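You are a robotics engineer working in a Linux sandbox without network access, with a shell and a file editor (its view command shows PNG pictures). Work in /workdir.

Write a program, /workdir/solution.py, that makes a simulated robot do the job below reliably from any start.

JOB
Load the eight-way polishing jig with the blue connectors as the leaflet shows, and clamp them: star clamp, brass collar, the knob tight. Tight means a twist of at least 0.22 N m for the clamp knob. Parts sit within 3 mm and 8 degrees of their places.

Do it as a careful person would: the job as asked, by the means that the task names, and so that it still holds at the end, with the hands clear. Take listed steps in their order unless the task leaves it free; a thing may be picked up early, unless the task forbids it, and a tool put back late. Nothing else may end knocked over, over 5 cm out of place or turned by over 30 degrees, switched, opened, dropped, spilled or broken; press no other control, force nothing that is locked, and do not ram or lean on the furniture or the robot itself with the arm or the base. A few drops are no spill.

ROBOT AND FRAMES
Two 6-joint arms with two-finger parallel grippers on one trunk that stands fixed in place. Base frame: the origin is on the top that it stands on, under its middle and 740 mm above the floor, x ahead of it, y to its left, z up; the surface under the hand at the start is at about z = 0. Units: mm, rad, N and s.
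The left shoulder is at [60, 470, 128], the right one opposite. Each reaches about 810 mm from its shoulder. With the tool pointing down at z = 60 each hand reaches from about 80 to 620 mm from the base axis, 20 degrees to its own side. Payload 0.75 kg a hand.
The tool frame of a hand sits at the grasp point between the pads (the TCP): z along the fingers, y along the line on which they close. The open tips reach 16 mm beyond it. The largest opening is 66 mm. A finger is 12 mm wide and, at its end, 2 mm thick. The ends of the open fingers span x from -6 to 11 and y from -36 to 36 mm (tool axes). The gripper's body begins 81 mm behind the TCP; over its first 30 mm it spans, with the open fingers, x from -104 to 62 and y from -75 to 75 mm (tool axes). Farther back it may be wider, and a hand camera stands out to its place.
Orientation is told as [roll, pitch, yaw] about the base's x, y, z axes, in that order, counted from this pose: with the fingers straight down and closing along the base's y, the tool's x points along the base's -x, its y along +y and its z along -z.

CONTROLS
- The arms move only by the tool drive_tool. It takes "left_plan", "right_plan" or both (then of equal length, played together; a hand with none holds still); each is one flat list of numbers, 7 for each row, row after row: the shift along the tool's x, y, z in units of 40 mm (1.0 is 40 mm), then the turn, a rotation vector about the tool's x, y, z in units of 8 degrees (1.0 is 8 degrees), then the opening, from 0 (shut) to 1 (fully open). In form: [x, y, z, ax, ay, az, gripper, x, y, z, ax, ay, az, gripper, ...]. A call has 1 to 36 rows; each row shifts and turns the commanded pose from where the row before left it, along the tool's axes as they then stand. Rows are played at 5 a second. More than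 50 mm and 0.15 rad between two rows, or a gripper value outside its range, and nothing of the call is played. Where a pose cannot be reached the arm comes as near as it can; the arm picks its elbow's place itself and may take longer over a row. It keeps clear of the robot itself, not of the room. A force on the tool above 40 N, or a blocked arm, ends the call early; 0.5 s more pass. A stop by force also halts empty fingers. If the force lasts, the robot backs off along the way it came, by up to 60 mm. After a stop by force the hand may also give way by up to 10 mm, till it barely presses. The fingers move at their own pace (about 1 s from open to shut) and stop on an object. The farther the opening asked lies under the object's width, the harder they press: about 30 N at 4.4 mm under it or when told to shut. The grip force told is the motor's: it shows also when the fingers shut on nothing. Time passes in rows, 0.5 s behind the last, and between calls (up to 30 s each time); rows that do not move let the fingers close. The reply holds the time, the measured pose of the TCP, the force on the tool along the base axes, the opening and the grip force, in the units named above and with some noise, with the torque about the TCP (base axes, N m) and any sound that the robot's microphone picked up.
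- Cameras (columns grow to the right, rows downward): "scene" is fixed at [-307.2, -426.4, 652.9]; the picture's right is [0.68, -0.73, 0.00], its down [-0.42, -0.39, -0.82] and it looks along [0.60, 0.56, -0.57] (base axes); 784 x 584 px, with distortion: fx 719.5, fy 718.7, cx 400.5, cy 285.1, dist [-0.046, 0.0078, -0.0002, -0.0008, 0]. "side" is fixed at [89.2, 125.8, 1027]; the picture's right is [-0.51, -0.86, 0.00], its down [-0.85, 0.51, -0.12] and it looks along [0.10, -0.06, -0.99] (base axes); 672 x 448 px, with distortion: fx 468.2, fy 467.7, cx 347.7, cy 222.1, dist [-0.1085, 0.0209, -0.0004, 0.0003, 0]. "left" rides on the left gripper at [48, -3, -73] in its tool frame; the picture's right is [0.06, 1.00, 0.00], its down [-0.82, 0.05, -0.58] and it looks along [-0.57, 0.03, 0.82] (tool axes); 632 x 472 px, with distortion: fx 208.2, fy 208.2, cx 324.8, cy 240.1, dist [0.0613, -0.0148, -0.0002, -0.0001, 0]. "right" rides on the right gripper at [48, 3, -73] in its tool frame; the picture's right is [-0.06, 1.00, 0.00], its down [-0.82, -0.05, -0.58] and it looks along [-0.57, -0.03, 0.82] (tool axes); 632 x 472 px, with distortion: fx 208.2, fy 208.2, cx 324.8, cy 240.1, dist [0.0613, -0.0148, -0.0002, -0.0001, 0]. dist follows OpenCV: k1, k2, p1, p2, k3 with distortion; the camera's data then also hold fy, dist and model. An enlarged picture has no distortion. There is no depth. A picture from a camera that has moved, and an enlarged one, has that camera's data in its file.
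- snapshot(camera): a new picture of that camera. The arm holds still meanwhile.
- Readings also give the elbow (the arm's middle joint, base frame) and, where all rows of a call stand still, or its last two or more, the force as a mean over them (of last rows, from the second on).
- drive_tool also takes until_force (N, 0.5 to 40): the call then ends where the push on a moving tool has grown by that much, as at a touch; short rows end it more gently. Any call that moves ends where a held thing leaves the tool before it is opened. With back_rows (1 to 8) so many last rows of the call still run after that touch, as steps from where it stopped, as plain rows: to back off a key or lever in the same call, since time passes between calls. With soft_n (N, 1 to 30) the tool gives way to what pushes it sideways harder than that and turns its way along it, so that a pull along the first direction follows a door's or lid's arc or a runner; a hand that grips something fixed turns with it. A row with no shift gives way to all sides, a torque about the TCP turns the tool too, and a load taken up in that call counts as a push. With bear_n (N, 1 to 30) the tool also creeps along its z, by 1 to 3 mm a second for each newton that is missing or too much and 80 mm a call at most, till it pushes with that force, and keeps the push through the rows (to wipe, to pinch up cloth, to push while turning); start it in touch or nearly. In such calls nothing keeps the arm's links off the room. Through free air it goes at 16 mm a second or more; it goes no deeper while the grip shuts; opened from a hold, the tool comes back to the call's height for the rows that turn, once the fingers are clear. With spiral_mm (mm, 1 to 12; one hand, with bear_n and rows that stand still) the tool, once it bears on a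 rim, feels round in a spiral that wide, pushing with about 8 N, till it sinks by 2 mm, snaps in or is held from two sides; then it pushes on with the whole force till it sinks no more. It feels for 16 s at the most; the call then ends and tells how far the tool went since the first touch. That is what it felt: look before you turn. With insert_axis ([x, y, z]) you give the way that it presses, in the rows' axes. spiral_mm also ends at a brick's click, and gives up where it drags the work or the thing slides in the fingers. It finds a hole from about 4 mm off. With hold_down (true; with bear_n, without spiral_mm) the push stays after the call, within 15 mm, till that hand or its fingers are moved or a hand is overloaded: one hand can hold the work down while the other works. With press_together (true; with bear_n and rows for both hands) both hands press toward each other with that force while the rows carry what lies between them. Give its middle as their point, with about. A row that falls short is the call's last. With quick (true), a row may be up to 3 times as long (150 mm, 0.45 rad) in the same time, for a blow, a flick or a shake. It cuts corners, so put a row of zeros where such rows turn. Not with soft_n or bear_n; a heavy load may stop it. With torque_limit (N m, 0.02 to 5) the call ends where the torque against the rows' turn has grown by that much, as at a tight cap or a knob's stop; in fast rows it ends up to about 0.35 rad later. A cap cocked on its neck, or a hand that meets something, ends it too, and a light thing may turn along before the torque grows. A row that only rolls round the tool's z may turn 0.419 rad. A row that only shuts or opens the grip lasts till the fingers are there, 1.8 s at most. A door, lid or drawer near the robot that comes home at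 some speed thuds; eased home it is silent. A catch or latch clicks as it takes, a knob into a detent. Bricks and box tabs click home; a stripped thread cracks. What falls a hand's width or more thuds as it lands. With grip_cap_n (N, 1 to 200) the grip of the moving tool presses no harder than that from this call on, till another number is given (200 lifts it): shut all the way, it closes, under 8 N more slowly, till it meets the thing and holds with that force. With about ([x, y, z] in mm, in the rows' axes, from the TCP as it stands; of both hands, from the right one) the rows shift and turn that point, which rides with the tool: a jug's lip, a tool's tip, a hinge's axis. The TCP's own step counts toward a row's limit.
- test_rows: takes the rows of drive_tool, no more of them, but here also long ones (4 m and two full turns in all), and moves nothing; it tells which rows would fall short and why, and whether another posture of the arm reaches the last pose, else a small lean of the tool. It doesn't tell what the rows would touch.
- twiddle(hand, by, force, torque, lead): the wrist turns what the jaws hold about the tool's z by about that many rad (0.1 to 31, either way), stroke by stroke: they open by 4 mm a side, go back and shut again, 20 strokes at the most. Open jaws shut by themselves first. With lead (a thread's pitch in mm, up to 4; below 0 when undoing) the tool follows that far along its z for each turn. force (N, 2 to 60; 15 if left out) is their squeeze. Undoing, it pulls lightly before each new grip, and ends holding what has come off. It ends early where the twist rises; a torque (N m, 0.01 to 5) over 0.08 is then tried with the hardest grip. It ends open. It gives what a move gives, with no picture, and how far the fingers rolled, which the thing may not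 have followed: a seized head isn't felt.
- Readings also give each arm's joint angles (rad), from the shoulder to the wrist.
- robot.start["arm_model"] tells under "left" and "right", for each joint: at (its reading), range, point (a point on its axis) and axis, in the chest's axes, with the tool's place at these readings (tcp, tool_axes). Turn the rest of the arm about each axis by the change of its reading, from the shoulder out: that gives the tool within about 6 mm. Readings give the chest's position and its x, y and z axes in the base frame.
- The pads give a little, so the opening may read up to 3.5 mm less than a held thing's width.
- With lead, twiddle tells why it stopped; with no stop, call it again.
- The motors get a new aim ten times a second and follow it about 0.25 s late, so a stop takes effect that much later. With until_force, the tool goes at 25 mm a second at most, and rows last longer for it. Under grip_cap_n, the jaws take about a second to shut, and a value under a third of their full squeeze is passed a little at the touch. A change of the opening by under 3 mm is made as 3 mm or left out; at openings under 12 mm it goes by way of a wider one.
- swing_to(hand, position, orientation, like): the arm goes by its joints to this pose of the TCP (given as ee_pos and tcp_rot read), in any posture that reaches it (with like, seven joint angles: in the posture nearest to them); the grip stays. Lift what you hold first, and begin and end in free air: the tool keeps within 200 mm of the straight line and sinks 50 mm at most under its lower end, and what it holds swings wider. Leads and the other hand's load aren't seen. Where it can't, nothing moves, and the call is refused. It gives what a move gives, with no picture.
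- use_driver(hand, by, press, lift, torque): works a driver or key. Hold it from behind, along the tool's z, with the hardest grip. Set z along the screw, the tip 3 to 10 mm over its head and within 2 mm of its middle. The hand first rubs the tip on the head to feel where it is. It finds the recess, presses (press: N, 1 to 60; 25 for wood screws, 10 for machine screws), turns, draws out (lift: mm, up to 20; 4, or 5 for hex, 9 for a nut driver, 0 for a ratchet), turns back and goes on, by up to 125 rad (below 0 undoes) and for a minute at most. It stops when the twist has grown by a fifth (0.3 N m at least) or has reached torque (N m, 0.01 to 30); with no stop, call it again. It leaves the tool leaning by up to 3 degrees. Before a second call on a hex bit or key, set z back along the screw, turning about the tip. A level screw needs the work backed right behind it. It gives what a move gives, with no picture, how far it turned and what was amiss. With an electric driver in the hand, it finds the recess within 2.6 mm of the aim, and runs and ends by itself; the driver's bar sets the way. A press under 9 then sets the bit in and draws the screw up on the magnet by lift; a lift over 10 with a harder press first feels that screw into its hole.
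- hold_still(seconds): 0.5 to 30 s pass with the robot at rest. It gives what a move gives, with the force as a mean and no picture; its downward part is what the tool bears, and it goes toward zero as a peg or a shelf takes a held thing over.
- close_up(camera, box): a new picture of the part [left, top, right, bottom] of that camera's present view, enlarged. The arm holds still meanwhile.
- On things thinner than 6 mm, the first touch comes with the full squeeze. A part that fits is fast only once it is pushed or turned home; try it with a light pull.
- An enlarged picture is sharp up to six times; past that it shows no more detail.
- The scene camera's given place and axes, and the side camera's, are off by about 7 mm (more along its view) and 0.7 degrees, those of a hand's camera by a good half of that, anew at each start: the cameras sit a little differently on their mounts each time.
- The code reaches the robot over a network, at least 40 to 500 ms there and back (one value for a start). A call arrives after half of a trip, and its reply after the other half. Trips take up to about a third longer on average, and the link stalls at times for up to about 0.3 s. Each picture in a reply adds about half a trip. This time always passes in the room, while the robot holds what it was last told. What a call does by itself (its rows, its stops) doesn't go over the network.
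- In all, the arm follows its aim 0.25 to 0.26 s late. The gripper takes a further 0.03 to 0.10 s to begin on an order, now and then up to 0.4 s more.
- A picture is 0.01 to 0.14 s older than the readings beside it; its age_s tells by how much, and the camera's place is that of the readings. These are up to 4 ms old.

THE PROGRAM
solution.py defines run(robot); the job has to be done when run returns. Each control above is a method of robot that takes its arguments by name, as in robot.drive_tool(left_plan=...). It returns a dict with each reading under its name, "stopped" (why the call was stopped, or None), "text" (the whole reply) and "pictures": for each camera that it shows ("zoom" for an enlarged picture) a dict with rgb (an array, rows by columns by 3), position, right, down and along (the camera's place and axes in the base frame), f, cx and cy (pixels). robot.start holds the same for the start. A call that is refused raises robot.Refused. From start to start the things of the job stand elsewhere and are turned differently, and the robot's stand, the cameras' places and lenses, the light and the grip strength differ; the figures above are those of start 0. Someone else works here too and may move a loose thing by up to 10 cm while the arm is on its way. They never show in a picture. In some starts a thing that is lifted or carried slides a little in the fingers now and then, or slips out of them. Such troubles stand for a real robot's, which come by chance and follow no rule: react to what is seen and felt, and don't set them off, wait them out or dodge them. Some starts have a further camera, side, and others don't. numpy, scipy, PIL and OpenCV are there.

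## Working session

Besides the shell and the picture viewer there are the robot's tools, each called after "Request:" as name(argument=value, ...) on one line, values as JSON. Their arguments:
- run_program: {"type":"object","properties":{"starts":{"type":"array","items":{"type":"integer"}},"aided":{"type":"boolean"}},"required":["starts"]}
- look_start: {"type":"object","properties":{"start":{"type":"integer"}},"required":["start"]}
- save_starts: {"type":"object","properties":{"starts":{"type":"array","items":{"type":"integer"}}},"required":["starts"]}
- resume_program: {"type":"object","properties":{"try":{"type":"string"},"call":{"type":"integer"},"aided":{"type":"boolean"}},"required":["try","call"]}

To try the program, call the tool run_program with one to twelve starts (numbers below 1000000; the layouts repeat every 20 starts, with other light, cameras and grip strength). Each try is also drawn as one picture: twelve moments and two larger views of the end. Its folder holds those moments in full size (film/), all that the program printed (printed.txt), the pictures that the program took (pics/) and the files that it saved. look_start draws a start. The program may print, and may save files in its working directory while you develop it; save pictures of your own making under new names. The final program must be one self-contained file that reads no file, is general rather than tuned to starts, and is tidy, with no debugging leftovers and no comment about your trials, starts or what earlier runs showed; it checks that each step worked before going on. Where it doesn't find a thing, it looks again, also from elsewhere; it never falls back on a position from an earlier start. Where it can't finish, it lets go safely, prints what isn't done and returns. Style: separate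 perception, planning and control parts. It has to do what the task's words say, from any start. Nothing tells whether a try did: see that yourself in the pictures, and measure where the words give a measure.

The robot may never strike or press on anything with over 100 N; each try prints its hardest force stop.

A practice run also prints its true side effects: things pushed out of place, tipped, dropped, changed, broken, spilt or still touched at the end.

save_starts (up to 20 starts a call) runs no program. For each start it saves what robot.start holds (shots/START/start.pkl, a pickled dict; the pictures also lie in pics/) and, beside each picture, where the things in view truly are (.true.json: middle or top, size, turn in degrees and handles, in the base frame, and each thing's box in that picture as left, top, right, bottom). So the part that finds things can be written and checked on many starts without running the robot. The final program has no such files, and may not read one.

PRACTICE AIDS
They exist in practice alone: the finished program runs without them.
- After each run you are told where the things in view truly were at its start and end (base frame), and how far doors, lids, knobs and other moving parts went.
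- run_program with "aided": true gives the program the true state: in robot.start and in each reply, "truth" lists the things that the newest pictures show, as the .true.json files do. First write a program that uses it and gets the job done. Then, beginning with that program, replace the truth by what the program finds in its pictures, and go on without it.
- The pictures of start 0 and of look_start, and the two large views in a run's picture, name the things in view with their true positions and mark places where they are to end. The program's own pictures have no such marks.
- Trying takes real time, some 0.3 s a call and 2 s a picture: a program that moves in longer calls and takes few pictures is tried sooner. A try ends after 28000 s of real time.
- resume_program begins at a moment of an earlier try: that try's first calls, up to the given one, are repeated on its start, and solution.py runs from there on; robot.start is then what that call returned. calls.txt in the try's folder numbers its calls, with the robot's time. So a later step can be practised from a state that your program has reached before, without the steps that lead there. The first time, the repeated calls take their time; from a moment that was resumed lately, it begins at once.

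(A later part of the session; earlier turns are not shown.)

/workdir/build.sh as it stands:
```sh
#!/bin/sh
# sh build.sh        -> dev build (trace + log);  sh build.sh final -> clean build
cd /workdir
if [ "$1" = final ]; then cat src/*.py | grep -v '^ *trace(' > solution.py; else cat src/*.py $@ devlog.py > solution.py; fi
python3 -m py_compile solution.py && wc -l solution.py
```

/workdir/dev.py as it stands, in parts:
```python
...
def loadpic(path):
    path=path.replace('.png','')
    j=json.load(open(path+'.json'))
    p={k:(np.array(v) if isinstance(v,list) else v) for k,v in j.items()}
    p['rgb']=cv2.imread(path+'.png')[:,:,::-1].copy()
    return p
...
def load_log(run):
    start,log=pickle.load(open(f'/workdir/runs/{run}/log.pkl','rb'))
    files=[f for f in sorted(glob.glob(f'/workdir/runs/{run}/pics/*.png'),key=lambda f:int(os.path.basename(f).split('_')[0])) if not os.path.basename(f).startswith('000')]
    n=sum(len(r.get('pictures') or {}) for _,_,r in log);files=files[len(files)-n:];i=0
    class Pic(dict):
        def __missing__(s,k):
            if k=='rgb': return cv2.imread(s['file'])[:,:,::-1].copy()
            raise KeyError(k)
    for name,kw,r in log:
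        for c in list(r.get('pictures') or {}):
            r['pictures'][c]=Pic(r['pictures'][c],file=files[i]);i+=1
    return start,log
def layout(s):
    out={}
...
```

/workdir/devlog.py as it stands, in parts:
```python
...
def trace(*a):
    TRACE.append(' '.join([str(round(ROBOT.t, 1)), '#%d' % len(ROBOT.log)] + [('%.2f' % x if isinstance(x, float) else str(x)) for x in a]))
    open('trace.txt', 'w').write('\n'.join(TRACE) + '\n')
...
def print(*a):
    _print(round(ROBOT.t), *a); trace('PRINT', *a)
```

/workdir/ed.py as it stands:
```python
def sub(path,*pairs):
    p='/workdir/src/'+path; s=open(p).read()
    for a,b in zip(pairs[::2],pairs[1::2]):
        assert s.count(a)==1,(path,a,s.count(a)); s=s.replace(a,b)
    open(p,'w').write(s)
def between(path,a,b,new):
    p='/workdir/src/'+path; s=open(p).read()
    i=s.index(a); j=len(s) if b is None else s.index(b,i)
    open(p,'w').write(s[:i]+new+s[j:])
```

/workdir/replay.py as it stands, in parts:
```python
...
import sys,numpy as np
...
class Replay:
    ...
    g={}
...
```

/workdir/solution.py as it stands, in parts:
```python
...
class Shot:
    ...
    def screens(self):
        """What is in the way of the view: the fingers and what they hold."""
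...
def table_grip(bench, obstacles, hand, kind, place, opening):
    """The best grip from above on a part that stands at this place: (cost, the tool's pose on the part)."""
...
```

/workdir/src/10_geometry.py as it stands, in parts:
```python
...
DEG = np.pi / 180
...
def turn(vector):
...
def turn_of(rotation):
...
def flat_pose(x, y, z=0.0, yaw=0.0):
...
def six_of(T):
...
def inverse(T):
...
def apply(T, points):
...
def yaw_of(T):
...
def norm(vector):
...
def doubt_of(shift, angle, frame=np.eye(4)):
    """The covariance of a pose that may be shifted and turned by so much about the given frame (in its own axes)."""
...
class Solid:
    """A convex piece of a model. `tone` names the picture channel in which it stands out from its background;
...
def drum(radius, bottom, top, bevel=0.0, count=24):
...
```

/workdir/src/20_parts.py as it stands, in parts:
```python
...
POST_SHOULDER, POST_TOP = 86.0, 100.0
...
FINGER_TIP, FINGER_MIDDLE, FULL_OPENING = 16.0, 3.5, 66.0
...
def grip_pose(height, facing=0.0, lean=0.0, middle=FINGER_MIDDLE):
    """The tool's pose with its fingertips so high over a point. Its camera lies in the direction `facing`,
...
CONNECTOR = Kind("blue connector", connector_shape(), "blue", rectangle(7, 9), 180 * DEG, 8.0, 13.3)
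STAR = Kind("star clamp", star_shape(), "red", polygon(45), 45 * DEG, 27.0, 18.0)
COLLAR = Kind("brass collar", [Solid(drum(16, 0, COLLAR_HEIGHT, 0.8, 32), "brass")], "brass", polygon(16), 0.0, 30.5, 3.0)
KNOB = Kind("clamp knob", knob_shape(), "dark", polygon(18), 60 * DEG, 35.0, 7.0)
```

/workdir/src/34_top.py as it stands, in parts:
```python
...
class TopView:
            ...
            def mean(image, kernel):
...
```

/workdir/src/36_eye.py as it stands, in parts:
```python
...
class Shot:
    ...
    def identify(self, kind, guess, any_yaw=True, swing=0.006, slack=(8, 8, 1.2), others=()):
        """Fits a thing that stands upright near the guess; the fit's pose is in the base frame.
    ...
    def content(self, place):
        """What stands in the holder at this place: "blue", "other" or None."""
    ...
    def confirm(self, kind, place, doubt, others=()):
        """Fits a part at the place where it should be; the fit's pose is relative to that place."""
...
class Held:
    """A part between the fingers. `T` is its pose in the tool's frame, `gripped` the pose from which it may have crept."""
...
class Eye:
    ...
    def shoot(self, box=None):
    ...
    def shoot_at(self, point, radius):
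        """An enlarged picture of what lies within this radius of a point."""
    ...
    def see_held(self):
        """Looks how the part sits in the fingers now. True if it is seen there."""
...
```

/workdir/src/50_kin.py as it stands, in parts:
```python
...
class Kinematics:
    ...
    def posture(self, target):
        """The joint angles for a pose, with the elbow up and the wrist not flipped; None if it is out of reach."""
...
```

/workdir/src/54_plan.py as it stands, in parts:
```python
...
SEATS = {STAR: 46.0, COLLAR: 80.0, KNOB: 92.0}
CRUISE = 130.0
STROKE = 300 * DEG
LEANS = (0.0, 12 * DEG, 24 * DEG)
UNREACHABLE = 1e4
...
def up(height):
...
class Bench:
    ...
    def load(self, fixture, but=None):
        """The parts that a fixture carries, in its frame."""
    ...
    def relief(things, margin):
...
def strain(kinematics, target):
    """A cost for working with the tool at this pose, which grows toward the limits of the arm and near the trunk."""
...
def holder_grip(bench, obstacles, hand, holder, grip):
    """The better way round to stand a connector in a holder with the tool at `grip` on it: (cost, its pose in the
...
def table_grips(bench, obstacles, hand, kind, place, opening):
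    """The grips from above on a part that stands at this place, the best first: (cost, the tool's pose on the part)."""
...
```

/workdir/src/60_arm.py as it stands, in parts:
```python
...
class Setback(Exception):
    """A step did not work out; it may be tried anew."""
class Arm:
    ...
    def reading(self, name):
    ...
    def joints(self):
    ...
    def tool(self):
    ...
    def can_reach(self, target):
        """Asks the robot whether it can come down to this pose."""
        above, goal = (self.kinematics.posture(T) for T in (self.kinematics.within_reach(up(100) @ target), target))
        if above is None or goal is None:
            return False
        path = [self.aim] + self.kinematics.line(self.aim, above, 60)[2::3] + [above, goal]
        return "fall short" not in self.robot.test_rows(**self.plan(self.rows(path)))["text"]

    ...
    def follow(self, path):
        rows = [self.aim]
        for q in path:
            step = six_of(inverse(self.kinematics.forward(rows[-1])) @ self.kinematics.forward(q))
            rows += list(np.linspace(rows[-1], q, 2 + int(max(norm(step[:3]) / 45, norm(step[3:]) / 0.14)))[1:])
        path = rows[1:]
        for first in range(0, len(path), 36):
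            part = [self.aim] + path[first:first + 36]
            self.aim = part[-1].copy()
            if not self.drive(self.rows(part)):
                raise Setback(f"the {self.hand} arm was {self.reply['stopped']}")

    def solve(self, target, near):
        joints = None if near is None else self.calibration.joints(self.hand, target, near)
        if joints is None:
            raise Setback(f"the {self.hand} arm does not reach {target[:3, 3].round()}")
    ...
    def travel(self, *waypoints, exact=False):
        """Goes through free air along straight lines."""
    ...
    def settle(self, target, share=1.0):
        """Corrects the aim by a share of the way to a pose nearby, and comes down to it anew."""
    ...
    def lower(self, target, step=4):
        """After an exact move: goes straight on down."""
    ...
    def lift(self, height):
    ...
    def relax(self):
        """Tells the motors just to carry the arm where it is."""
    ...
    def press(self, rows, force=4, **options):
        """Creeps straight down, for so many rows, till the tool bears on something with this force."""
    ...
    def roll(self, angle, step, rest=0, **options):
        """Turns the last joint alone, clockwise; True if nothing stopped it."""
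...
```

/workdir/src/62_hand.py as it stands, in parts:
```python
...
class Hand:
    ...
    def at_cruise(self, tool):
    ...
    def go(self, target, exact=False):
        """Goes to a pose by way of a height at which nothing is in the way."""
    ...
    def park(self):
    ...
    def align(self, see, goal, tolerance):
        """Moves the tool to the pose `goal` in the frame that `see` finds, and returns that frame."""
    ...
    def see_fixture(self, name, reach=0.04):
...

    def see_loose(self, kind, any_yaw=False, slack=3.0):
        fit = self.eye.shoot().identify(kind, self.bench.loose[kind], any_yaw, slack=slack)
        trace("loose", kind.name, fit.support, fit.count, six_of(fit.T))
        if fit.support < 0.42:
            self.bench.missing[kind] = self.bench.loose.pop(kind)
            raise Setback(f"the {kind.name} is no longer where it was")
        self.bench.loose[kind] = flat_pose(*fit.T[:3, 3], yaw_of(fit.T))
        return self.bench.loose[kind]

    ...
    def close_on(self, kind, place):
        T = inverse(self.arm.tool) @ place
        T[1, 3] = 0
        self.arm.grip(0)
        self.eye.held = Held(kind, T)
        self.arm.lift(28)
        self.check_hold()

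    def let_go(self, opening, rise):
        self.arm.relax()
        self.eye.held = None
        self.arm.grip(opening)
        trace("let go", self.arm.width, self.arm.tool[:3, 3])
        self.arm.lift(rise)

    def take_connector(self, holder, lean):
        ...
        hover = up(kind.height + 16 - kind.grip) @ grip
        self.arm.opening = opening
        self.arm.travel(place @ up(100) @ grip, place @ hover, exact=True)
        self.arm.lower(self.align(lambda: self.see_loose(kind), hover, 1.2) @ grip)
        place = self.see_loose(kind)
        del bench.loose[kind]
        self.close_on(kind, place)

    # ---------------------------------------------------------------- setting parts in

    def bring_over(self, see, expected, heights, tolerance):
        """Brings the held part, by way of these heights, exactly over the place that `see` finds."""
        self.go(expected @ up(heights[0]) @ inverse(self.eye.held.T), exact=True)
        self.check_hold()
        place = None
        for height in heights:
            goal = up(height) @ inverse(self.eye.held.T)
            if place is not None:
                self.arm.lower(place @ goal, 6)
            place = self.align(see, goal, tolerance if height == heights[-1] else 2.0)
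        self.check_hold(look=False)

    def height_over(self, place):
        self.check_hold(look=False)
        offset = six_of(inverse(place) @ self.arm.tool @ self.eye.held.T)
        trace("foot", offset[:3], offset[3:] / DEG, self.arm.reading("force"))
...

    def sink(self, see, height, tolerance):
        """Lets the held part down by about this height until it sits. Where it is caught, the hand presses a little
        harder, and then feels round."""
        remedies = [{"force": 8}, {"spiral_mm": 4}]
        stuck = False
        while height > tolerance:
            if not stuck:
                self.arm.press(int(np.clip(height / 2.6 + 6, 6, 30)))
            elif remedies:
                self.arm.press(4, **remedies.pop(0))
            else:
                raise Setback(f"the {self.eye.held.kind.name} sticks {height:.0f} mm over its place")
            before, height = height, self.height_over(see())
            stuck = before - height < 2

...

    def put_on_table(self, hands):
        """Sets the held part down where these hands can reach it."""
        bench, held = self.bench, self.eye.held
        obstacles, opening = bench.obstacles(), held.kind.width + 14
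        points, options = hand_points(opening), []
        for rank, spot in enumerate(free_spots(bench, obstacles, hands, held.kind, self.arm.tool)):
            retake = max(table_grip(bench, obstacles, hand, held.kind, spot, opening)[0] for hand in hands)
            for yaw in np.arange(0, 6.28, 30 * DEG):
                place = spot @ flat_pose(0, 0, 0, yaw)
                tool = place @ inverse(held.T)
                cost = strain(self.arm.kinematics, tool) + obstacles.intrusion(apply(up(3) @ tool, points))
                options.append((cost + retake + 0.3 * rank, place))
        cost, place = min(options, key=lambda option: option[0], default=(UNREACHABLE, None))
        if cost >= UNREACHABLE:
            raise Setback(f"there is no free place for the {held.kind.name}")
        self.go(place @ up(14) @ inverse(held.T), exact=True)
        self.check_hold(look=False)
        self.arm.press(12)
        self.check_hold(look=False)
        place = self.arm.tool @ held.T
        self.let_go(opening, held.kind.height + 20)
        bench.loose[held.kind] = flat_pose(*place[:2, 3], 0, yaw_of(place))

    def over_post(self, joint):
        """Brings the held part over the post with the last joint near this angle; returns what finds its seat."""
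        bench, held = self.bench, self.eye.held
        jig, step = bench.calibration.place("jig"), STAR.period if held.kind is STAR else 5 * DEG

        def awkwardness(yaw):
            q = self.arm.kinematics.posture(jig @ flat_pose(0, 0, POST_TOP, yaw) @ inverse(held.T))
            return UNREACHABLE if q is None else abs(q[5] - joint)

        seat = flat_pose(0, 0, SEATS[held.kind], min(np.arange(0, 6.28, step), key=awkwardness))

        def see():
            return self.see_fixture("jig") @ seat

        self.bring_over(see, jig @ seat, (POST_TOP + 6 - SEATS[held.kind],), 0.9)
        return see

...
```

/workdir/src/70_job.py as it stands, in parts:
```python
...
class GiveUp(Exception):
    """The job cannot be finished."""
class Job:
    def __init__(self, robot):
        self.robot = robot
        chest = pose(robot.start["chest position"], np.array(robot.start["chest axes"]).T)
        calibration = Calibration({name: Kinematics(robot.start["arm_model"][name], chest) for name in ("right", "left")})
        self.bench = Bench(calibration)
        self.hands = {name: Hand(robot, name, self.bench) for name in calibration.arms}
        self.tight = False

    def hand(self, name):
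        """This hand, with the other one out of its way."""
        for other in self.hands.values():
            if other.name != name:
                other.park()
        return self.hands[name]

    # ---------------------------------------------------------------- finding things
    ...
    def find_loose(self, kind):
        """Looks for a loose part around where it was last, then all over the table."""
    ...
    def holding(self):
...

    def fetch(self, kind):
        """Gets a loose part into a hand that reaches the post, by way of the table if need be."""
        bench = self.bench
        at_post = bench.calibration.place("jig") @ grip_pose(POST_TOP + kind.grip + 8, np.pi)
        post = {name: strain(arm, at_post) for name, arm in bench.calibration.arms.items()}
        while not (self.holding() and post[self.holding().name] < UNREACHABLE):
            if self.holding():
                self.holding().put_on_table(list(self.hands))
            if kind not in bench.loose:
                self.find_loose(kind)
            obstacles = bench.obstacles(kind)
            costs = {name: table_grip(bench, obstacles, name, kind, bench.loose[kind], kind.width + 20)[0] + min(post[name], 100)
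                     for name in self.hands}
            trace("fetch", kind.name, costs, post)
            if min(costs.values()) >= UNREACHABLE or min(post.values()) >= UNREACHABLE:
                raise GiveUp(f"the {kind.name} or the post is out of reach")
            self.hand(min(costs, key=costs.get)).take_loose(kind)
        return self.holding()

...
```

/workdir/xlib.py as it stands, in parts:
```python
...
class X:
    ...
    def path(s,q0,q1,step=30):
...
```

```bash
cd /workdir && python3 - <<'E'
from ed import *
sub('60_arm.py','[2::3] + [above, goal]','[2::3] + [above, goal + self.RUN_UP, goal]',
'''                raise Setback(f"the {self.hand} arm was {self.reply['stopped']}")
''','''                raise Setback(f"the {self.hand} arm was {self.reply['stopped']}")
            if "out of reach" in self.reply["text"]:
                trace("SHORT", [line for line in self.reply["text"].splitlines() if "out of reach" in line])
                return self.relax()
''')
between('62_hand.py','    def see_loose(','    # ---------------------------------------------------------------- setting parts in','''    def see_loose(self, kind, roughly=False):
        guess, slack = self.bench.loose[kind], 8 if roughly else 3
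        shot = self.eye.shoot_at(guess[:3, 3], kind.radius + 25) if roughly else self.eye.shoot()
        fit = shot.identify(kind, guess, roughly, slack=(slack, slack, 1.2))
        trace("loose", kind.name, roughly, fit.support, fit.count, six_of(fit.T))
        if fit.support < 0.5:
            self.bench.missing[kind] = self.bench.loose.pop(kind)
            raise Setback(f"the {kind.name} is no longer where it was")
        self.bench.loose[kind] = flat_pose(*fit.T[:3, 3], yaw_of(fit.T))
        return self.bench.loose[kind]

    def stands_in(self, holder, frame):
        shot = self.eye.shoot_at(apply(frame @ holder.T, [0, 0, 25]), 45)
        others = [Solid(apply(inverse(holder.T), solid.corners))
                  for solid in self.bench.fixtures[holder.fixture].shape + self.bench.load(holder.fixture, holder)]
        fit = shot.confirm(CONNECTOR, frame @ holder.T, doubt_of([1, 1.2, 0.5], 0.02), others)
        trace("stands", fit.support, fit.count, fit.T[:3, 3], turn_of(fit.T[:3, :3]) / DEG, shot.content(frame @ holder.T))
        return fit.support > 0.3

    def sits_on_post(self, kind):
        """Whether the part is seen at its place on the post."""
        seat = self.see_fixture("jig") @ up(SEATS[kind])
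        post = [Solid(drum(4, kind.height, max(POST_TOP - SEATS[kind], kind.height + 0.1), count=12))]
        fit = self.eye.shoot_at(seat[:3, 3], kind.radius + 15).identify(kind, seat, kind is KNOB, 0.003, (0.7, 0.7, 3), post)
        offset = six_of(inverse(seat) @ fit.T)
        trace("sits", kind.name, fit.support, fit.count, offset[:3], offset[3:] / DEG)
        return fit.support > 0.4 and abs(offset[2]) < 4

    def check_hold(self, look=True):
        held = self.eye.held
        if self.arm.width < held.kind.width - 5:
            self.eye.held = None
            self.bench.missing[held.kind] = self.arm.tool @ held.T
            raise Setback(f"the {held.kind.name} is not in the {self.name} hand")
        if look and not self.eye.see_held():
            raise Setback(f"the {held.kind.name} is not seen in the {self.name} hand")

    # ---------------------------------------------------------------- taking and letting go

    def check_around(self, kind, place, grip):
        """Makes sure that the open fingers have got down around the part."""
        miss = apply(inverse(place), apply(self.arm.tool @ inverse(grip), [0, 0, 0]))
        trace("around", kind.name, miss)
        if np.abs(miss).max() > 4.5:
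            raise Setback(f"the {self.name} hand did not get down around the {kind.name}")

    def close_on(self, kind, place):
        T = inverse(self.arm.tool) @ place
        T[1, 3] = 0
        self.eye.held = Held(kind, T)
        self.arm.grip(0)
        self.arm.lift(28)
        self.check_hold()

    def let_go(self, opening, rise):
        self.arm.relax()
        self.eye.held = None
        self.arm.grip(opening)
        self.arm.lift(rise)

    def back_off(self):
        """Takes the strain off the arm and rises clear. A part stays in the hand unless it is fast on the post."""
        arm, held = self.arm, self.eye.held
        arm.relax()
        if held and held.kind not in self.bench.stacked and arm.width < held.kind.width - 5:
            self.bench.missing[held.kind], self.eye.held = arm.tool @ held.T, None
        elif held and held.kind in self.bench.stacked:
            self.eye.held = None
        if not self.eye.held:
            arm.grip(min(max(arm.opening, arm.width + 8), FULL_OPENING))
        rise = (self.at_cruise(arm.tool) - arm.tool)[2, 3]
        if rise > 10:
            arm.lift(rise)

    def take_connector(self, holder, lean):
        grip = grip_pose(CONNECTOR.grip, 0, lean)
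        T = holder_grip(self.bench, self.bench.obstacles(), self.name, holder, grip)[1]

        def see():
            return self.see_fixture(holder.fixture) @ T

        self.arm.opening = 17
        self.go(self.bench.calibration.place(holder.fixture) @ T @ up(50) @ grip, exact=True)
        place = self.align(see, up(50) @ grip, 1.5)
        if self.eye.shoot().content(place) != "blue":
            holder.content = None
            self.bench.missing[CONNECTOR] = place
            raise Setback("a blue connector is no longer in its slot")
        self.arm.lower(place @ up(16) @ grip, 6)
        self.arm.lower(self.align(see, up(16) @ grip, 1.0) @ grip)
        place = see()
        self.check_around(CONNECTOR, place, grip)
        holder.content = None
        self.close_on(CONNECTOR, place)

    def choose_grip(self, kind, opening):
        place = self.bench.loose[kind]
        for cost, grip in table_grips(self.bench, self.bench.obstacles(kind), self.name, kind, place, opening)[:20]:
            if cost < UNREACHABLE and self.arm.can_reach(place @ grip):
                trace("grip", kind.name, cost, yaw_of(place @ grip) / DEG, np.arcsin(grip[2, 0]) / DEG)
                return grip
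        raise Setback(f"the {self.name} hand finds no grip on the {kind.name}")

    def take_loose(self, kind):
        bench, opening = self.bench, kind.width + 20
        self.arm.opening = FULL_OPENING
        self.go(bench.loose[kind] @ up(90) @ self.choose_grip(kind, opening))
        place = self.see_loose(kind, roughly=True)
        grip = self.choose_grip(kind, opening)
        hover = up(kind.height + 16 - kind.grip) @ grip
        self.arm.opening = opening
        self.arm.travel(place @ up(90) @ grip, place @ hover, exact=True)
        self.arm.lower(self.align(lambda: self.see_loose(kind), hover, 1.2) @ grip)
        place = self.see_loose(kind)
        self.check_around(kind, place, grip)
        del bench.loose[kind]
        self.close_on(kind, place)

''')
between('62_hand.py','    def sink(','    def put_on_table(','''    def sink(self, see, height):
        """Lets the held part down by about this height until it sits. Where it is caught, the hand presses a little
        harder, and then feels round."""
        remedies = [{"force": 8}, {"spiral_mm": 4}]
        stuck = False
        while height > (3.5 if remedies else 5.5):
            if not stuck:
                self.arm.press(int(np.clip(height / 2.4 + 6, 6, 34)))
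            elif remedies:
                self.arm.press(4, **remedies.pop(0))
            else:
                raise Setback(f"the {self.eye.held.kind.name} sticks {height:.0f} mm over its place")
            before, height = height, self.height_over(see())
            stuck = before - height < 2

    def put_connector(self, holder):
        bench = self.bench
        T = holder_grip(bench, bench.obstacles(), self.name, holder, inverse(self.eye.held.T))[1]

        def see():
            return self.see_fixture(holder.fixture) @ T

        self.bring_over(see, bench.calibration.place(holder.fixture) @ T, (50, 14), 1.0)
        self.sink(see, 14)
        holder.content = "blue"
        self.let_go(13, 45)
        if not self.stands_in(holder, self.see_fixture(holder.fixture)):
            holder.content = None
            bench.missing[CONNECTOR] = bench.place(holder)
            raise Setback("a connector does not stand in its place")

''')
sub('62_hand.py','retake = max(table_grip(bench, obstacles, hand, held.kind, spot, opening)[0] for hand in hands)',
 'retake = max(table_grips(bench, obstacles, hand, held.kind, spot, opening)[0][0] for hand in hands)',
'''        self.check_hold(look=False)
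        self.arm.press(12)
        self.check_hold(look=False)
        place = self.arm.tool @ held.T
''','''        self.check_hold()
        self.arm.press(14)
        self.check_hold(look=False)
        place = self.arm.tool @ held.T
        trace("set down", place[:3, 3])
        if place[2, 3] > 8:
            bench.unknown = np.maximum(bench.unknown, bench.relief([(held.kind.shape, place)], 15))
            raise Setback(f"the place for the {held.kind.name} is not free")
''')
between('62_hand.py','    def over_post(',None,'''    def set_on_post(self, height, joint=0.0):
        """Lets the held part down on the post to this height, with the last joint near this angle."""
        bench, held = self.bench, self.eye.held
        jig, step = bench.calibration.place("jig"), STAR.period if held.kind is STAR else 5 * DEG

        def awkwardness(yaw):
            q = self.arm.kinematics.posture(jig @ flat_pose(0, 0, POST_TOP, yaw) @ inverse(held.T))
            return UNREACHABLE if q is None else abs(q[5] - joint)

        seat = flat_pose(0, 0, height, min(np.arange(0, 6.28, step), key=awkwardness))

        def see():
            return self.see_fixture("jig") @ seat

        self.bring_over(see, jig @ seat, (POST_TOP + 6 - height,), 0.9)
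        self.sink(see, POST_TOP + 6 - height)
        bench.stacked.append(held.kind)

    def put_on_post(self):
        kind = self.eye.held.kind
        self.set_on_post(SEATS[kind])
        self.let_go(kind.width + 15, POST_TOP + 20 - SEATS[kind])

    # ---------------------------------------------------------------- the knob

    def start_knob(self):
        """Sets the knob on the thread and gives it its first turn."""
        self.set_on_post(POST_TOP, -STROKE / 2 * self.arm.kinematics.clockwise)
        self.arm.roll(STROKE, 0.15, torque_limit=0.2)
        trace("first stroke", self.arm.reply["stopped"], self.arm.twist, self.arm.reading("force"))
        self.arm.relax()

    def knob_grip(self, jig):
        """The tool's pose on the knob, as it is turned now."""
        return jig @ grip_pose(SEATS[KNOB] + KNOB.grip + 1, yaw_of(inverse(jig) @ self.arm.tool), 0, 0)

    def reach_for_knob(self):
        self.arm.opening = KNOB.width + 13
        jig = self.bench.calibration.place("jig")
        self.go(jig @ grip_pose(CRUISE + 5, np.pi, 0, 0), exact=True)
        grip = inverse(jig) @ self.knob_grip(jig)
        self.arm.lower(self.align(lambda: self.see_fixture("jig"), up(30) @ grip, 1.5) @ grip)

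    def new_grip(self):
        """Lets go of the knob, turns back and takes it anew, centred on the post."""
        arm = self.arm
        arm.grip(KNOB.width + 13)
        self.eye.held = None
        arm.roll(-STROKE / 2 - arm.aim[5] * arm.kinematics.clockwise, 0.4, 1)
        for _ in range(3):
            target = self.knob_grip(self.see_fixture("jig"))
            miss = (target - arm.tool)[:3, 3]
            trace("regrip", miss, turn_of(arm.tool[:3, :3].T @ target[:3, :3]) / DEG)
            if norm(miss[:2]) < 1.5 and abs(miss[2]) < 3:
                break
            arm.settle(target)
        arm.grip(0)
        if abs(arm.width - KNOB.width) > 3:
            raise Setback("the knob is not between the fingers")

    def tighten_knob(self):
        """Turns the knob down, stroke by stroke, until it takes the twist, and lets go; returns the twist reached."""
        arm, friction = self.arm, []
        if not self.eye.held:
            self.reach_for_knob()
        for _ in range(12):
            self.new_grip()
            arm.roll(0.15, 0.15, 1)
            if arm.roll(STROKE - 0.15, 0.18, torque_limit=0.15):
                friction.append(arm.twist)
                trace("stroke", friction[-1], arm.reading("force"))
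                continue
            trace("stroke ended", arm.reply["stopped"], arm.joints[5])
            twists = []
            while len(twists) < 25 and arm.aim[5] * arm.kinematics.clockwise < STROKE / 2 + 0.3:
                arm.roll(0.04, 0.04, 2)
                twists.append(arm.twist - (np.median(friction) if friction else 0.08))
                trace("twist", twists[-1], arm.twist, arm.joints[5])
                if len(twists) > 2 and np.mean(twists[-3:]) > KNOB_TWIST:
                    self.let_go(KNOB.width + 15, 45)
                    return np.mean(twists[-3:])
        raise Setback("the knob does not get tight")
''')
sub('54_plan.py','STROKE = 300 * DEG\n','STROKE, KNOB_TWIST = 300 * DEG, 0.31\n')
between('70_job.py','    def fetch(',None,'''    def post_hands(self):
        """The hands that reach the post from straight above, the better one first."""
        at_post = self.bench.calibration.place("jig") @ grip_pose(POST_TOP + STAR.grip + 8, np.pi)
        strains = {name: strain(hand.arm.kinematics, at_post) for name, hand in self.hands.items()}
        names = [name for name in sorted(strains, key=strains.get) if strains[name] < UNREACHABLE]
        if not names:
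            raise GiveUp("the post is out of reach")
        return names

    def fetch(self, kind):
        """Gets a loose part upright into a hand that reaches the post, by way of the table if need be."""
        bench, post_hands = self.bench, self.post_hands()
        for _ in range(4):
            hand = self.holding()
            if hand and hand.name in post_hands and hand.eye.held.upright:
                return hand
            if hand:
                hand.put_on_table({hand.name, hand.name if hand.name in post_hands else post_hands[0]})
            if kind not in bench.loose:
                self.find_loose(kind)
            obstacles = bench.obstacles(kind)
            costs = {name: table_grips(bench, obstacles, name, kind, bench.loose[kind], kind.width + 20)[0][0]
                     + 15 * (name not in post_hands) for name in self.hands}
            trace("fetch", kind.name, costs, post_hands)
            if min(costs.values()) >= UNREACHABLE:
                raise GiveUp(f"the {kind.name} is out of reach")
            self.hand(min(costs, key=costs.get)).take_loose(kind)
        raise Setback(f"the {kind.name} does not get upright into a hand")

    def confirm_on_post(self, hand, kind):
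        """Looks from two sides, if need be, whether the part sits on the post."""
        for facing in (None, 135 * DEG, 45 * DEG):
            if facing:
                hand.go(self.bench.calibration.place("jig") @ grip_pose(150, facing * hand.side))
            if hand.sits_on_post(kind):
                return True
        return False

    def stack(self, kind):
        if kind not in self.bench.stacked:
            self.fetch(kind).put_on_post()
        if not self.confirm_on_post(self.working(), kind):
            raise GiveUp(f"the {kind.name} does not sit at its place on the post")

    def clamp(self):
        if KNOB not in self.bench.stacked:
            self.fetch(KNOB).start_knob()
        hand = self.holding() or self.hand(self.post_hands()[0])
        twist = hand.tighten_knob()
        if not self.confirm_on_post(hand, KNOB):
            raise GiveUp("the knob is tight but not down on the collar")
        print(f"The knob took a twist of {twist:.2f} N m.")

    def load_connectors(self):
        while not all(socket.content for socket in self.bench.sockets):
            self.persist(self.load_connector)

    def persist(self, step, *arguments):
        """Does a step, and after a setback backs off and does it anew."""
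        for attempt in range(6):
            try:
                if attempt:
                    self.working().back_off()
                return step(*arguments)
            except (Setback, self.robot.Refused) as trouble:
                print(f"Setback: {trouble}")
        raise GiveUp("a step failed again and again")

    def do(self):
        while self.steps:
            self.persist(*self.steps[0][1:])
            del self.steps[0]

    def withdraw(self):
        """Sets down what is still held and takes the hands away."""
        for hand in sorted(self.hands.values(), key=lambda hand: hand is not self.working()):
            for step in (hand.back_off, hand.set_aside, hand.park):
                try:
                    if not hand.parked:
                        step()
                except (Setback, self.robot.Refused) as trouble:
                    print(f"Setback: {trouble}")


def run(robot):
    job = Job(robot)
    try:
        job.do()
        print("Done: eight connectors loaded; star clamp, collar and knob on; the knob tight.")
    except (GiveUp, ArithmeticError, ValueError) as reason:
        print(f"Stopped: {reason}. Not done: {'; '.join(step[0] for step in job.steps)}.")
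    job.withdraw()
''')
sub('70_job.py','''        self.tight = False

    def hand(self, name):
        """This hand, with the other one out of its way."""
        for other in self.hands.values():
            if other.name != name:
                other.park()
        return self.hands[name]
''','''        self.at_work, self.target = "right", None
        self.steps = [("finding the things", self.survey), ("loading the connectors", self.load_connectors),
                      ("putting on the star clamp", self.stack, STAR), ("putting on the collar", self.stack, COLLAR),
                      ("screwing the knob tight", self.clamp)]

    def hand(self, name):
        """This hand, with the other one out of its way."""
        for other in self.hands.values():
            if other.name != name:
                other.park()
        self.at_work = name
        return self.hands[name]

    def working(self):
        return self.hands[self.at_work]
''')
sub('62_hand.py','''    def set_on_post(''','''    def set_aside(self):
        if self.eye.held:
            self.put_on_table({self.name})

    def set_on_post(''')
E
sh build.sh
```

```text
1819 solution.py
```

Request:
run_program(starts=[41,74], aided=true)

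```text
start 41: the program ran to its end; ended at 774 s after 484 calls; force stops 0; side effects: none; picture: runs/024_start41/film.png
truly, at the start (base frame, mm): unpolished connector middle [190.0, 279.0, 36.0], turned -90.0 degrees; unpolished connector middle [190.0, 247.0, 36.0], turned -90.0 degrees; unpolished connector middle [190.0, 183.0, 36.0], turned -90.0 degrees; unpolished connector middle [190.0, 151.0, 36.0], turned -90.0 degrees; unpolished connector middle [190.0, -151.0, 36.0], turned -90.0 degrees; unpolished connector middle [190.0, -215.0, 36.0], turned -90.0 degrees; unpolished connector middle [190.0, -247.0, 36.0], turned -90.0 degrees; unpolished connector middle [190.0, -279.0, 36.0], turned -90.0 degrees; star clamp middle [44.0, 319.0, 17.0], turned 122.0 degrees; brass collar middle [263.0, -235.0, 6.0], turned -140.0 degrees; clamp knob middle [309.0, -172.0, 10.0], turned -51.0 degrees; eight-way polishing jig middle [255.0, 0.0, 56.0], turned -90.0 degrees; unpolished connector middle [190.0, -183.0, 36.0], turned -90.0 degrees; unpolished connector middle [190.0, 215.0, 36.0], turned -90.0 degrees; leaflet middle [538.0, -72.0, 133.0], turned -96.0 degrees
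truly, at the end (base frame, mm): unpolished connector middle [281.0, 25.0, 48.0], turned 133.0 degrees; unpolished connector middle [256.0, 36.0, 48.0], turned 178.0 degrees; unpolished connector middle [230.0, 26.0, 48.0], turned -137.0 degrees; unpolished connector middle [219.0, 1.0, 48.0], turned -91.0 degrees; unpolished connector middle [229.0, -24.0, 48.0], turned -47.0 degrees; unpolished connector middle [291.0, -1.0, 48.0], turned 87.0 degrees; unpolished connector middle [254.0, -36.0, 48.0], turned -2.0 degrees; unpolished connector middle [279.0, -26.0, 48.0], turned 43.0 degrees; star clamp middle [255.0, 0.0, 63.0], turned 178.0 degrees; brass collar middle [255.0, 0.0, 86.0], turned -113.0 degrees; clamp knob middle [255.0, 0.0, 102.0], turned 155.0 degrees; brass thumb nut middle [255.0, -600.0, 53.0], turned -90.0 degrees; scrap tray middle [260.0, -460.0, 18.0], turned -90.0 degrees; guide pulley middle [255.0, -642.0, 23.0], turned -90.0 degrees; bridge bar middle [255.0, -700.0, 41.0], turned -90.0 degrees; capstan roller middle [255.0, -700.0, 23.0], turned -90.0 degrees
493 Setback: the place for the star clamp is not free
765 The knob took a twist of 0.34 N m.
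765 Done: eight connectors loaded; star clamp, collar and knob on; the knob tight.

start 74: the program ran to its end; ended at 877 s after 537 calls; force stops 0; side effects: none; picture: runs/024_start74/film.png
truly, at the start (base frame, mm): unpolished connector middle [240.0, 329.0, 36.0], turned -90.0 degrees; unpolished connector middle [240.0, 297.0, 36.0], turned -90.0 degrees; unpolished connector middle [240.0, 233.0, 36.0], turned -90.0 degrees; unpolished connector middle [240.0, 201.0, 36.0], turned -90.0 degrees; unpolished connector middle [240.0, -101.0, 36.0], turned -90.0 degrees; unpolished connector middle [240.0, -165.0, 36.0], turned -90.0 degrees; unpolished connector middle [240.0, -197.0, 36.0], turned -90.0 degrees; unpolished connector middle [240.0, -229.0, 36.0], turned -90.0 degrees; star clamp middle [69.0, 314.0, 17.0], turned 158.0 degrees; brass collar middle [142.0, -170.0, 6.0], turned 86.0 degrees; clamp knob middle [453.0, -24.0, 10.0], turned 11.0 degrees; eight-way polishing jig middle [305.0, 50.0, 56.0], turned -90.0 degrees; unpolished connector middle [240.0, -133.0, 36.0], turned -90.0 degrees; unpolished connector middle [240.0, 265.0, 36.0], turned -90.0 degrees; leaflet middle [607.0, -16.0, 133.0], turned -94.0 degrees; scrap tray middle [310.0, -410.0, 18.0], turned -90.0 degrees
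truly, at the end (base frame, mm): unpolished connector middle [332.0, 74.0, 48.0], turned 132.0 degrees; unpolished connector middle [341.0, 48.0, 48.0], turned 87.0 degrees; unpolished connector middle [307.0, 86.0, 48.0], turned 177.0 degrees; unpolished connector middle [281.0, 77.0, 48.0], turned -138.0 degrees; unpolished connector middle [269.0, 53.0, 48.0], turned -92.0 degrees; unpolished connector middle [329.0, 24.0, 48.0], turned 43.0 degrees; unpolished connector middle [279.0, 26.0, 48.0], turned -47.0 degrees; unpolished connector middle [304.0, 14.0, 48.0], turned -2.0 degrees; star clamp middle [305.0, 50.0, 63.0], turned 177.0 degrees; brass collar middle [305.0, 51.0, 86.0], turned 117.0 degrees; clamp knob middle [305.0, 50.0, 102.0], turned 167.0 degrees; brass thumb nut middle [305.0, -550.0, 53.0], turned -90.0 degrees; scrap tray middle [310.0, -410.0, 18.0], turned -90.0 degrees; guide pulley middle [305.0, -592.0, 23.0], turned -90.0 degrees; bridge bar middle [305.0, -650.0, 41.0], turned -90.0 degrees; capstan roller middle [305.0, -650.0, 23.0], turned -90.0 degrees
868 The knob took a twist of 0.35 N m.
868 Done: eight connectors loaded; star clamp, collar and knob on; the knob tight.
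```

View /workdir/runs/024_start74/film.png

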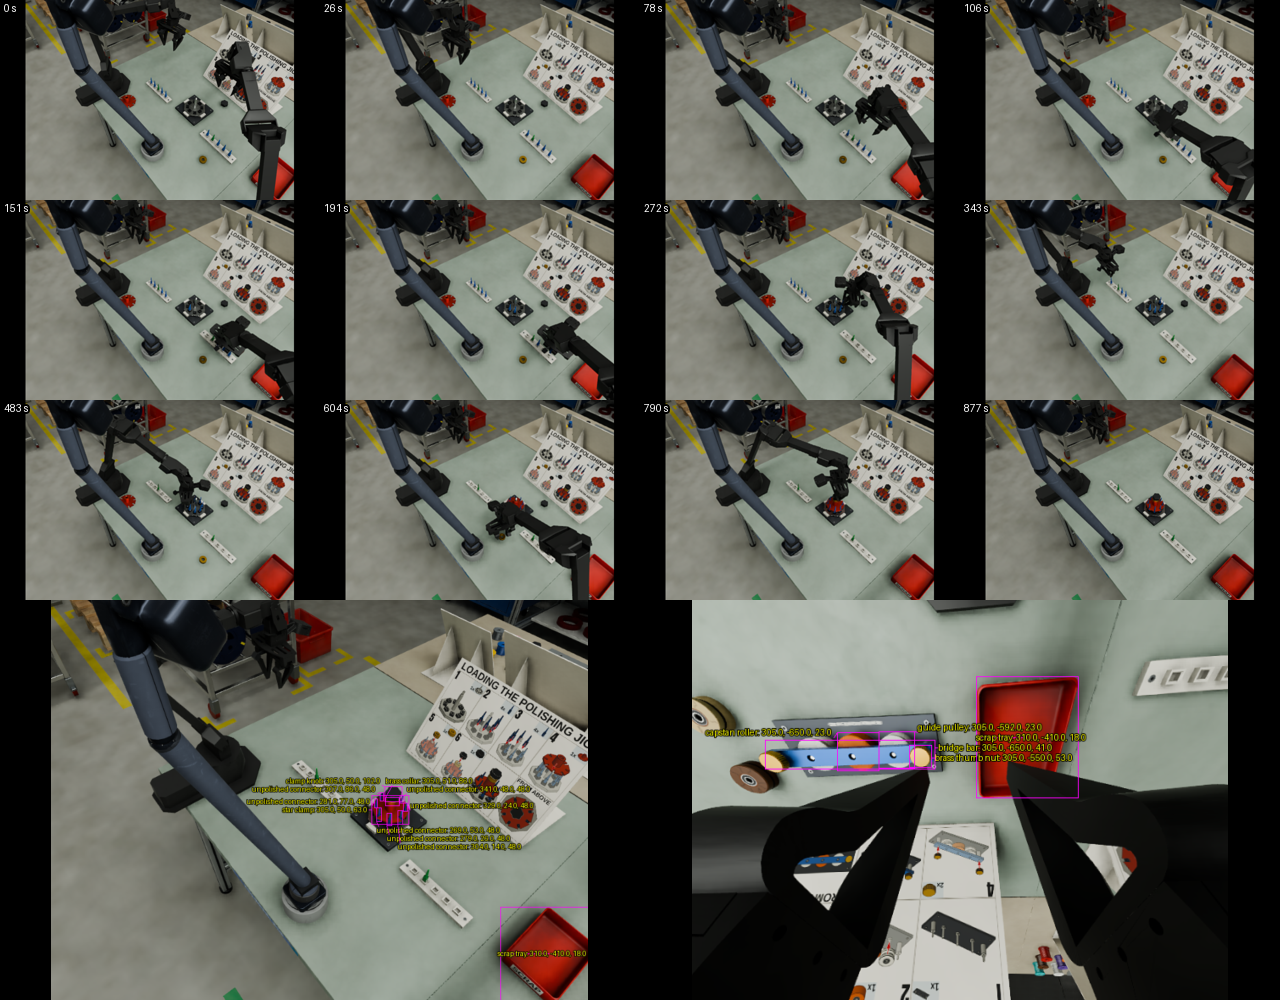

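```bash
cd /workdir && ls runs/024_start74 runs/024_start74/film; grep -vE ' (sight|align) ' runs/024_start41/trace.txt | awk '/fetch star/{p=1} p' | cut -c1-150 | grep -v regrip | head -90
```

```text
runs/024_start74:
calls.txt
film
film.png
log.pkl
pics
printed.txt
solution.py
trace.txt

runs/024_start74/film:
00_0s.png
01_26s.png
02_78s.png
03_106s.png
04_151s.png
05_191s.png
06_272s.png
07_343s.png
08_483s.png
09_604s.png
10_790s.png
11_877s.png
465.7 #306 fetch star clamp {'right': np.float64(10009.986304485072), 'left': np.float64(11.075584685149721)} ['right', 'left']
465.7 #307 grip star clamp 11.08 122.14 24.00
470.3 #309 loose star clamp True 1.00 356 [ 50.35 321.27  -2.08  -0.     0.    -0.22]
470.3 #310 grip star clamp 11.43 122.12 24.00
473.5 #312 loose star clamp False 0.96 163 [ 50.   321.04  -2.26  -0.     0.    -0.23]
475.7 #314 loose star clamp False 0.98 159 [ 50.08 321.1   -2.43  -0.     0.    -0.23]
478.7 #316 loose star clamp False 0.97 189 [ 50.55 320.9   -1.27  -0.     0.    -0.22]
478.7 #316 around star clamp [ 0.74  1.04 -1.73]
482.6 #319 held star clamp 0.99 384 [ 0.24 -0.08  1.24  0.01  0.   -0.  ]
489.3 #321 held star clamp 0.87 299 [ 3.75 -3.68  1.05 -0.18 -0.19 -0.  ]
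492.9 #322 set down [282.04 402.26  10.79]
492.9 #322 PRINT Setback: the place for the star clamp is not free
504.7 #326 held star clamp 0.94 329 [ 3.29 -3.12  0.97 -0.16 -0.16  0.  ]
508.3 #327 set down [402.73 292.21   3.02]
514.2 #330 fetch star clamp {'right': 10000.0, 'left': np.float64(0.012960851480154556)} ['right', 'left']
514.2 #331 grip star clamp 0.01 150.13 0.00
519.5 #333 loose star clamp True 0.97 338 [403.72 293.58   1.01   0.01   0.01   1.05]
519.5 #334 grip star clamp 0.02 149.96 0.00
522.1 #336 loose star clamp False 0.88 168 [403.45 292.84   1.56   0.01   0.01   1.04]
525.0 #338 loose star clamp False 0.91 181 [403.49 292.62   1.98   0.01   0.01   1.04]
525.0 #338 around star clamp [2.11 0.08 0.54]
528.9 #341 held star clamp 0.97 337 [ 0.04 -0.12 -0.15  0.01  0.    0.  ]
534.2 #343 held star clamp 0.85 295 [ 0.03 -0.04  0.13  0.01  0.    0.  ]
548.0 #352 foot [ 0.18 -0.5  -0.18] [-0.58 -0.08  0.08] [ 4.  -9.   9.1]
554.7 #357 sits star clamp 0.88 352 [ 0.6  -0.1  -0.19] [-0.03 -0.08 -0.79]
554.7 #357 fetch brass collar {'right': np.float64(0.01864418994346546), 'left': 10000.0} ['right', 'left']
559.4 #359 grip brass collar 0.02 -134.86 0.00
563.4 #361 loose brass collar True 0.90 120 [ 263.62 -236.09   -0.67   -0.      0.     -0.01]
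563.4 #362 grip brass collar 0.02 -135.38 0.00
566.3 #364 loose brass collar False 0.84 57 [ 263.77 -235.98   -0.89    0.      0.     -0.02]
568.4 #366 loose brass collar False 0.85 58 [ 263.48 -237.04   -1.38   -0.      0.      0.01]
570.6 #368 loose brass collar False 0.88 60 [ 263.54 -236.4    -1.47    0.      0.      0.04]
572.8 #370 loose brass collar False 0.90 61 [ 263.88 -235.69   -1.27    0.      0.      0.03]
575.1 #372 loose brass collar False 0.93 64 [ 263.5  -236.92   -1.28   -0.      0.      0.06]
575.1 #372 around brass collar [ 0.25 -0.53  0.89]
579.1 #375 held brass collar 0.87 104 [-0.    0.07  0.98 -0.    0.01 -0.  ]
583.7 #377 held brass collar 0.65 79 [-0.19 -0.17  1.5  -0.02  0.02 -0.01]
590.1 #382 foot [0.17 0.09 0.35] [ 0.    0.03 -0.39] [0.8 0.4 7. ]
595.6 #387 sits brass collar 0.97 165 [0.18 0.27 0.5 ] [ 0.04 -0.01  0.56]
595.6 #387 fetch clamp knob {'right': np.float64(0.062018035134291556), 'left': 10000.0} ['right', 'left']
595.6 #388 grip clamp knob 0.06 -142.16 0.00
599.2 #390 loose clamp knob True 0.92 141 [ 309.7  -173.83    2.7    -0.     -0.      1.72]
599.2 #391 grip clamp knob 0.06 -141.45 0.00
602.3 #393 loose clamp knob False 1.00 65 [ 309.53 -174.06    2.54   -0.      0.      1.72]
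604.5 #395 loose clamp knob False 1.00 65 [ 308.78 -174.12    2.32    0.      0.      1.72]
607.3 #397 loose clamp knob False 0.96 68 [ 309.04 -174.68    1.55   -0.      0.      1.72]
607.3 #397 around clamp knob [-0.19 -0.09 -1.24]
611.3 #400 held clamp knob 0.68 127 [ 0.16 -0.18 -0.1   0.    0.    0.  ]
620.2 #403 held clamp knob 0.50 93 [ 0.07 -0.11 -0.21  0.01  0.01 -0.01]
620.2 #403   slid 0.51 94 [ 0.06 -0.11 -0.2   0.01  0.01 -0.01]
627.7 #410 foot [0.13 1.08 0.58] [ 0.15  0.09 -0.12] [-1.  -2.5  2.3]
635.5 #411 first stroke None 0.04 [ -4.  -12.8  -0.5]
655.4 #422 stroke 0.06 [ -5.2 -12.6   0.2]
674.7 #432 stroke 0.01 [3.3 7.1 9.1]
691.9 #440 stroke 0.04 [-1.8 -6.4  2.3]
706.5 #446 stroke 0.05 [2.4 1.6 1.3]
720.7 #452 stroke 0.06 [ -5.1 -14.7   0.1]
740.2 #462 stroke 0.10 [ 4.9 11.4  6.6]
754.8 #472 stroke ended stopped in row 5 (right hand): the torque grew by the amount asked; the commanded pose is now the measured one -1.84
756.0 #473 twist 0.06 0.12 -1.86
757.2 #474 twist 0.25 0.31 -1.84
758.4 #475 twist 0.36 0.42 -1.82
759.6 #476 twist 0.40 0.46 -1.78
764.6 #481 sits clamp knob 0.77 154 [ 1.21 -0.71  2.22] [-0.07 -0.09  5.47]
764.6 #481 PRINT The knob took a twist of 0.34 N m.
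764.6 #481 PRINT Done: eight connectors loaded; star clamp, collar and knob on; the knob tight.
```

```bash
cd /workdir && cat > t21.py <<'E'
from replay import *
import sys
run=sys.argv[1]
g={}; src=f'/workdir/runs/{run}/solution.py'
exec(compile(open(src).read().split('\nimport pickle, traceback')[0],src,'exec'),g)
R=Replay(run,10000); g['trace']=lambda *a:None; g['print']=lambda *a:None
Shot=g['Shot']; o=Shot.sight; out=[]
J=g['JIG'].shape
octa=[s for i,s in enumerate(J) if i in(1,2,3,4) or i>=13]; plate=[s for i,s in enumerate(J) if i==0 or 5<=i<13]
def sight(s,name,kind,others=(),reach=.04):
    f=o(s,name,kind,others,reach)
    if name=='jig' and f is not None and R.n>int(sys.argv[2]):
        T=g['inverse'](s.camera)@f; scr=s.screens()+[(others,T,1.0)]
        a=g['fit_outline'](s.view,plate,T,g['doubt_of'](1,[.003,.003,.03]),[.02,.01,.007],scr+[(octa,T,0)])
        b=g['fit_outline'](s.view,octa,a.T,g['doubt_of']([1,1,.2],[.001,.001,.05]),[.02,.01,.007],scr+[(plate[1:],T,0)])
        e=g['six_of'](g['inverse'](a.T)@b.T); out.append(f'#{R.n} {e[0]:.1f},{e[1]:.1f},{e[5]*57.3:.1f}({b.support:.1f})')
    return f
Shot.sight=sight
try: g['Job'](R).do()
except Stop: pass
print(run,' '.join(out[:-8][::6]+out[-8:]))
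E
(python3 t21.py 024_start74 20 > /tmp/a0 2>&1 & python3 t21.py 024_start41 20 > /tmp/a1 2>&1; wait); cat /tmp/a0 /tmp/a1; grep -E 'twist|stroke' runs/024_start74/trace.txt | cut -c1-100
```

```text
Traceback (most recent call last):
  File "/workdir/t21.py", line 19, in <module>
    try: g['Job'](R).do()
         ~~~~~~~~^^^
  File "/workdir/runs/024_start74/solution.py", line 1565, in __init__
    self.hands = {name: Hand(robot, name, self.bench) for name in calibration.arms}
                        ~~~~^^^^^^^^^^^^^^^^^^^^^^^^^
  File "/workdir/runs/024_start74/solution.py", line 1217, in __init__
    self.eye = Eye(self.arm)
               ~~~^^^^^^^^^^
  File "/workdir/runs/024_start74/solution.py", line 653, in __init__
    self.lens = View(self.robot.start["pictures"][self.hand])
                     ~~~~~~~~~~~~~~~~^^^^^^^^^^^^
KeyError: 'pictures'
Traceback (most recent call last):
  File "/workdir/t21.py", line 19, in <module>
    try: g['Job'](R).do()
         ~~~~~~~~^^^
  File "/workdir/runs/024_start41/solution.py", line 1565, in __init__
    self.hands = {name: Hand(robot, name, self.bench) for name in calibration.arms}
                        ~~~~^^^^^^^^^^^^^^^^^^^^^^^^^
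  File "/workdir/runs/024_start41/solution.py", line 1217, in __init__
    self.eye = Eye(self.arm)
               ~~~^^^^^^^^^^
  File "/workdir/runs/024_start41/solution.py", line 653, in __init__
    self.lens = View(self.robot.start["pictures"][self.hand])
                     ~~~~~~~~~~~~~~~~^^^^^^^^^^^^
KeyError: 'pictures'
726.6 #457 first stroke None 0.05 [-2.4  5.7  3.1]
747.4 #468 stroke 0.05 [-5.4  6.5  0.5]
766.8 #478 stroke 0.11 [ 4.7 -9.2  9.9]
788.2 #489 stroke 0.06 [ 0.4 -3.5  6.2]
809.8 #500 stroke 0.08 [ 0.4 -3.3  2.9]
829.0 #510 stroke 0.03 [-1.1  0.4  3.9]
845.9 #518 stroke 0.15 [-1.  -0.1  0.5]
856.1 #524 stroke ended stopped in row 6 (left hand): the torque grew by the amount asked; the comma
857.4 #525 twist 0.03 0.10 1.66
858.7 #526 twist 0.20 0.27 1.63
859.9 #527 twist 0.27 0.34 1.59
861.2 #528 twist 0.35 0.42 1.57
862.5 #529 twist 0.42 0.49 1.53
867.7 #534 PRINT The knob took a twist of 0.35 N m.
```

```bash
cd /workdir && python3 - <<'E'
s=open('dev.py').read()
s=s.replace("    return start,log\n","    start['pictures']={c:loadpic(f'/workdir/start0/pics/000_{c}') for c in('left','right')}\n    for c in start['pictures']:\n        f=f'/workdir/runs/{run}/pics/000_{c}'\n        if os.path.exists(f+'.json'): start['pictures'][c]=loadpic(f)\n        else:\n            p=[r['pictures'][c] for _,_,r in log if c in (r.get('pictures') or {})]\n            if p: start['pictures'][c]=p[0]\n    return start,log\n")
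open('dev.py','w').write(s)
E
(python3 t21.py 024_start74 20 > /tmp/a0 2>&1 & python3 t21.py 024_start41 20 > /tmp/a1 2>&1; wait); cat /tmp/a0 /tmp/a1
```

```text
024_start74 #21 -0.0,-0.2,-0.0(0.8) #23 0.1,-0.0,0.1(0.9) #71 -0.0,0.4,-0.3(0.9) #99 0.1,0.3,-0.2(0.9) #127 0.3,0.2,-0.1(0.9) #139 0.4,0.1,-0.1(0.9) #168 0.7,0.3,0.0(0.9) #200 0.5,0.6,-0.2(0.8) #229 0.1,0.3,-0.1(1.0) #241 0.3,0.3,0.1(0.8) #269 0.4,0.4,-0.1(0.9) #283 0.4,0.4,-0.0(0.9) #349 0.2,0.0,0.0(0.9) #405 0.6,0.2,0.2(0.9) #463 0.5,0.4,-0.2(0.9) #483 0.2,0.1,-0.8(0.9) #496 -0.1,0.2,-1.0(0.9) #503 -0.1,0.2,-1.1(0.9) #505 -0.1,0.2,-1.2(0.9) #507 -0.1,0.2,-1.2(0.9) #513 -0.1,0.2,-1.2(0.9) #515 -0.1,0.2,-1.2(0.9) #521 -0.1,0.1,-1.4(0.9) #533 0.1,0.1,-1.5(1.0)
024_start41 #22 -0.0,0.2,0.0(1.0) #24 -0.1,0.0,0.0(1.0) #59 -0.2,0.1,-0.0(0.9) #73 -0.1,0.1,0.0(0.9) #100 0.0,0.2,-0.0(0.9) #134 0.3,0.1,-0.0(0.9) #162 0.5,0.4,0.1(0.9) #196 0.4,0.4,-0.2(0.9) #208 0.6,0.4,-0.2(0.9) #243 0.2,0.1,-0.2(0.9) #271 0.5,-0.0,-0.3(1.0) #297 0.5,-0.1,-0.2(1.0) #348 0.4,-0.1,-0.1(0.9) #382 0.4,0.2,-0.3(1.0) #415 -0.2,-0.4,-0.4(1.0) #435 0.1,-0.2,-0.9(1.0) #449 0.0,0.1,-1.2(1.0) #455 -0.2,0.1,-1.4(1.0) #457 -0.2,0.1,-1.3(1.0) #459 -0.2,0.1,-1.4(1.0) #465 -0.1,-0.1,-1.1(1.0) #467 -0.2,-0.2,-1.1(1.0) #469 -0.2,-0.2,-1.0(1.0) #480 -0.1,0.1,-1.7(1.0)
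```

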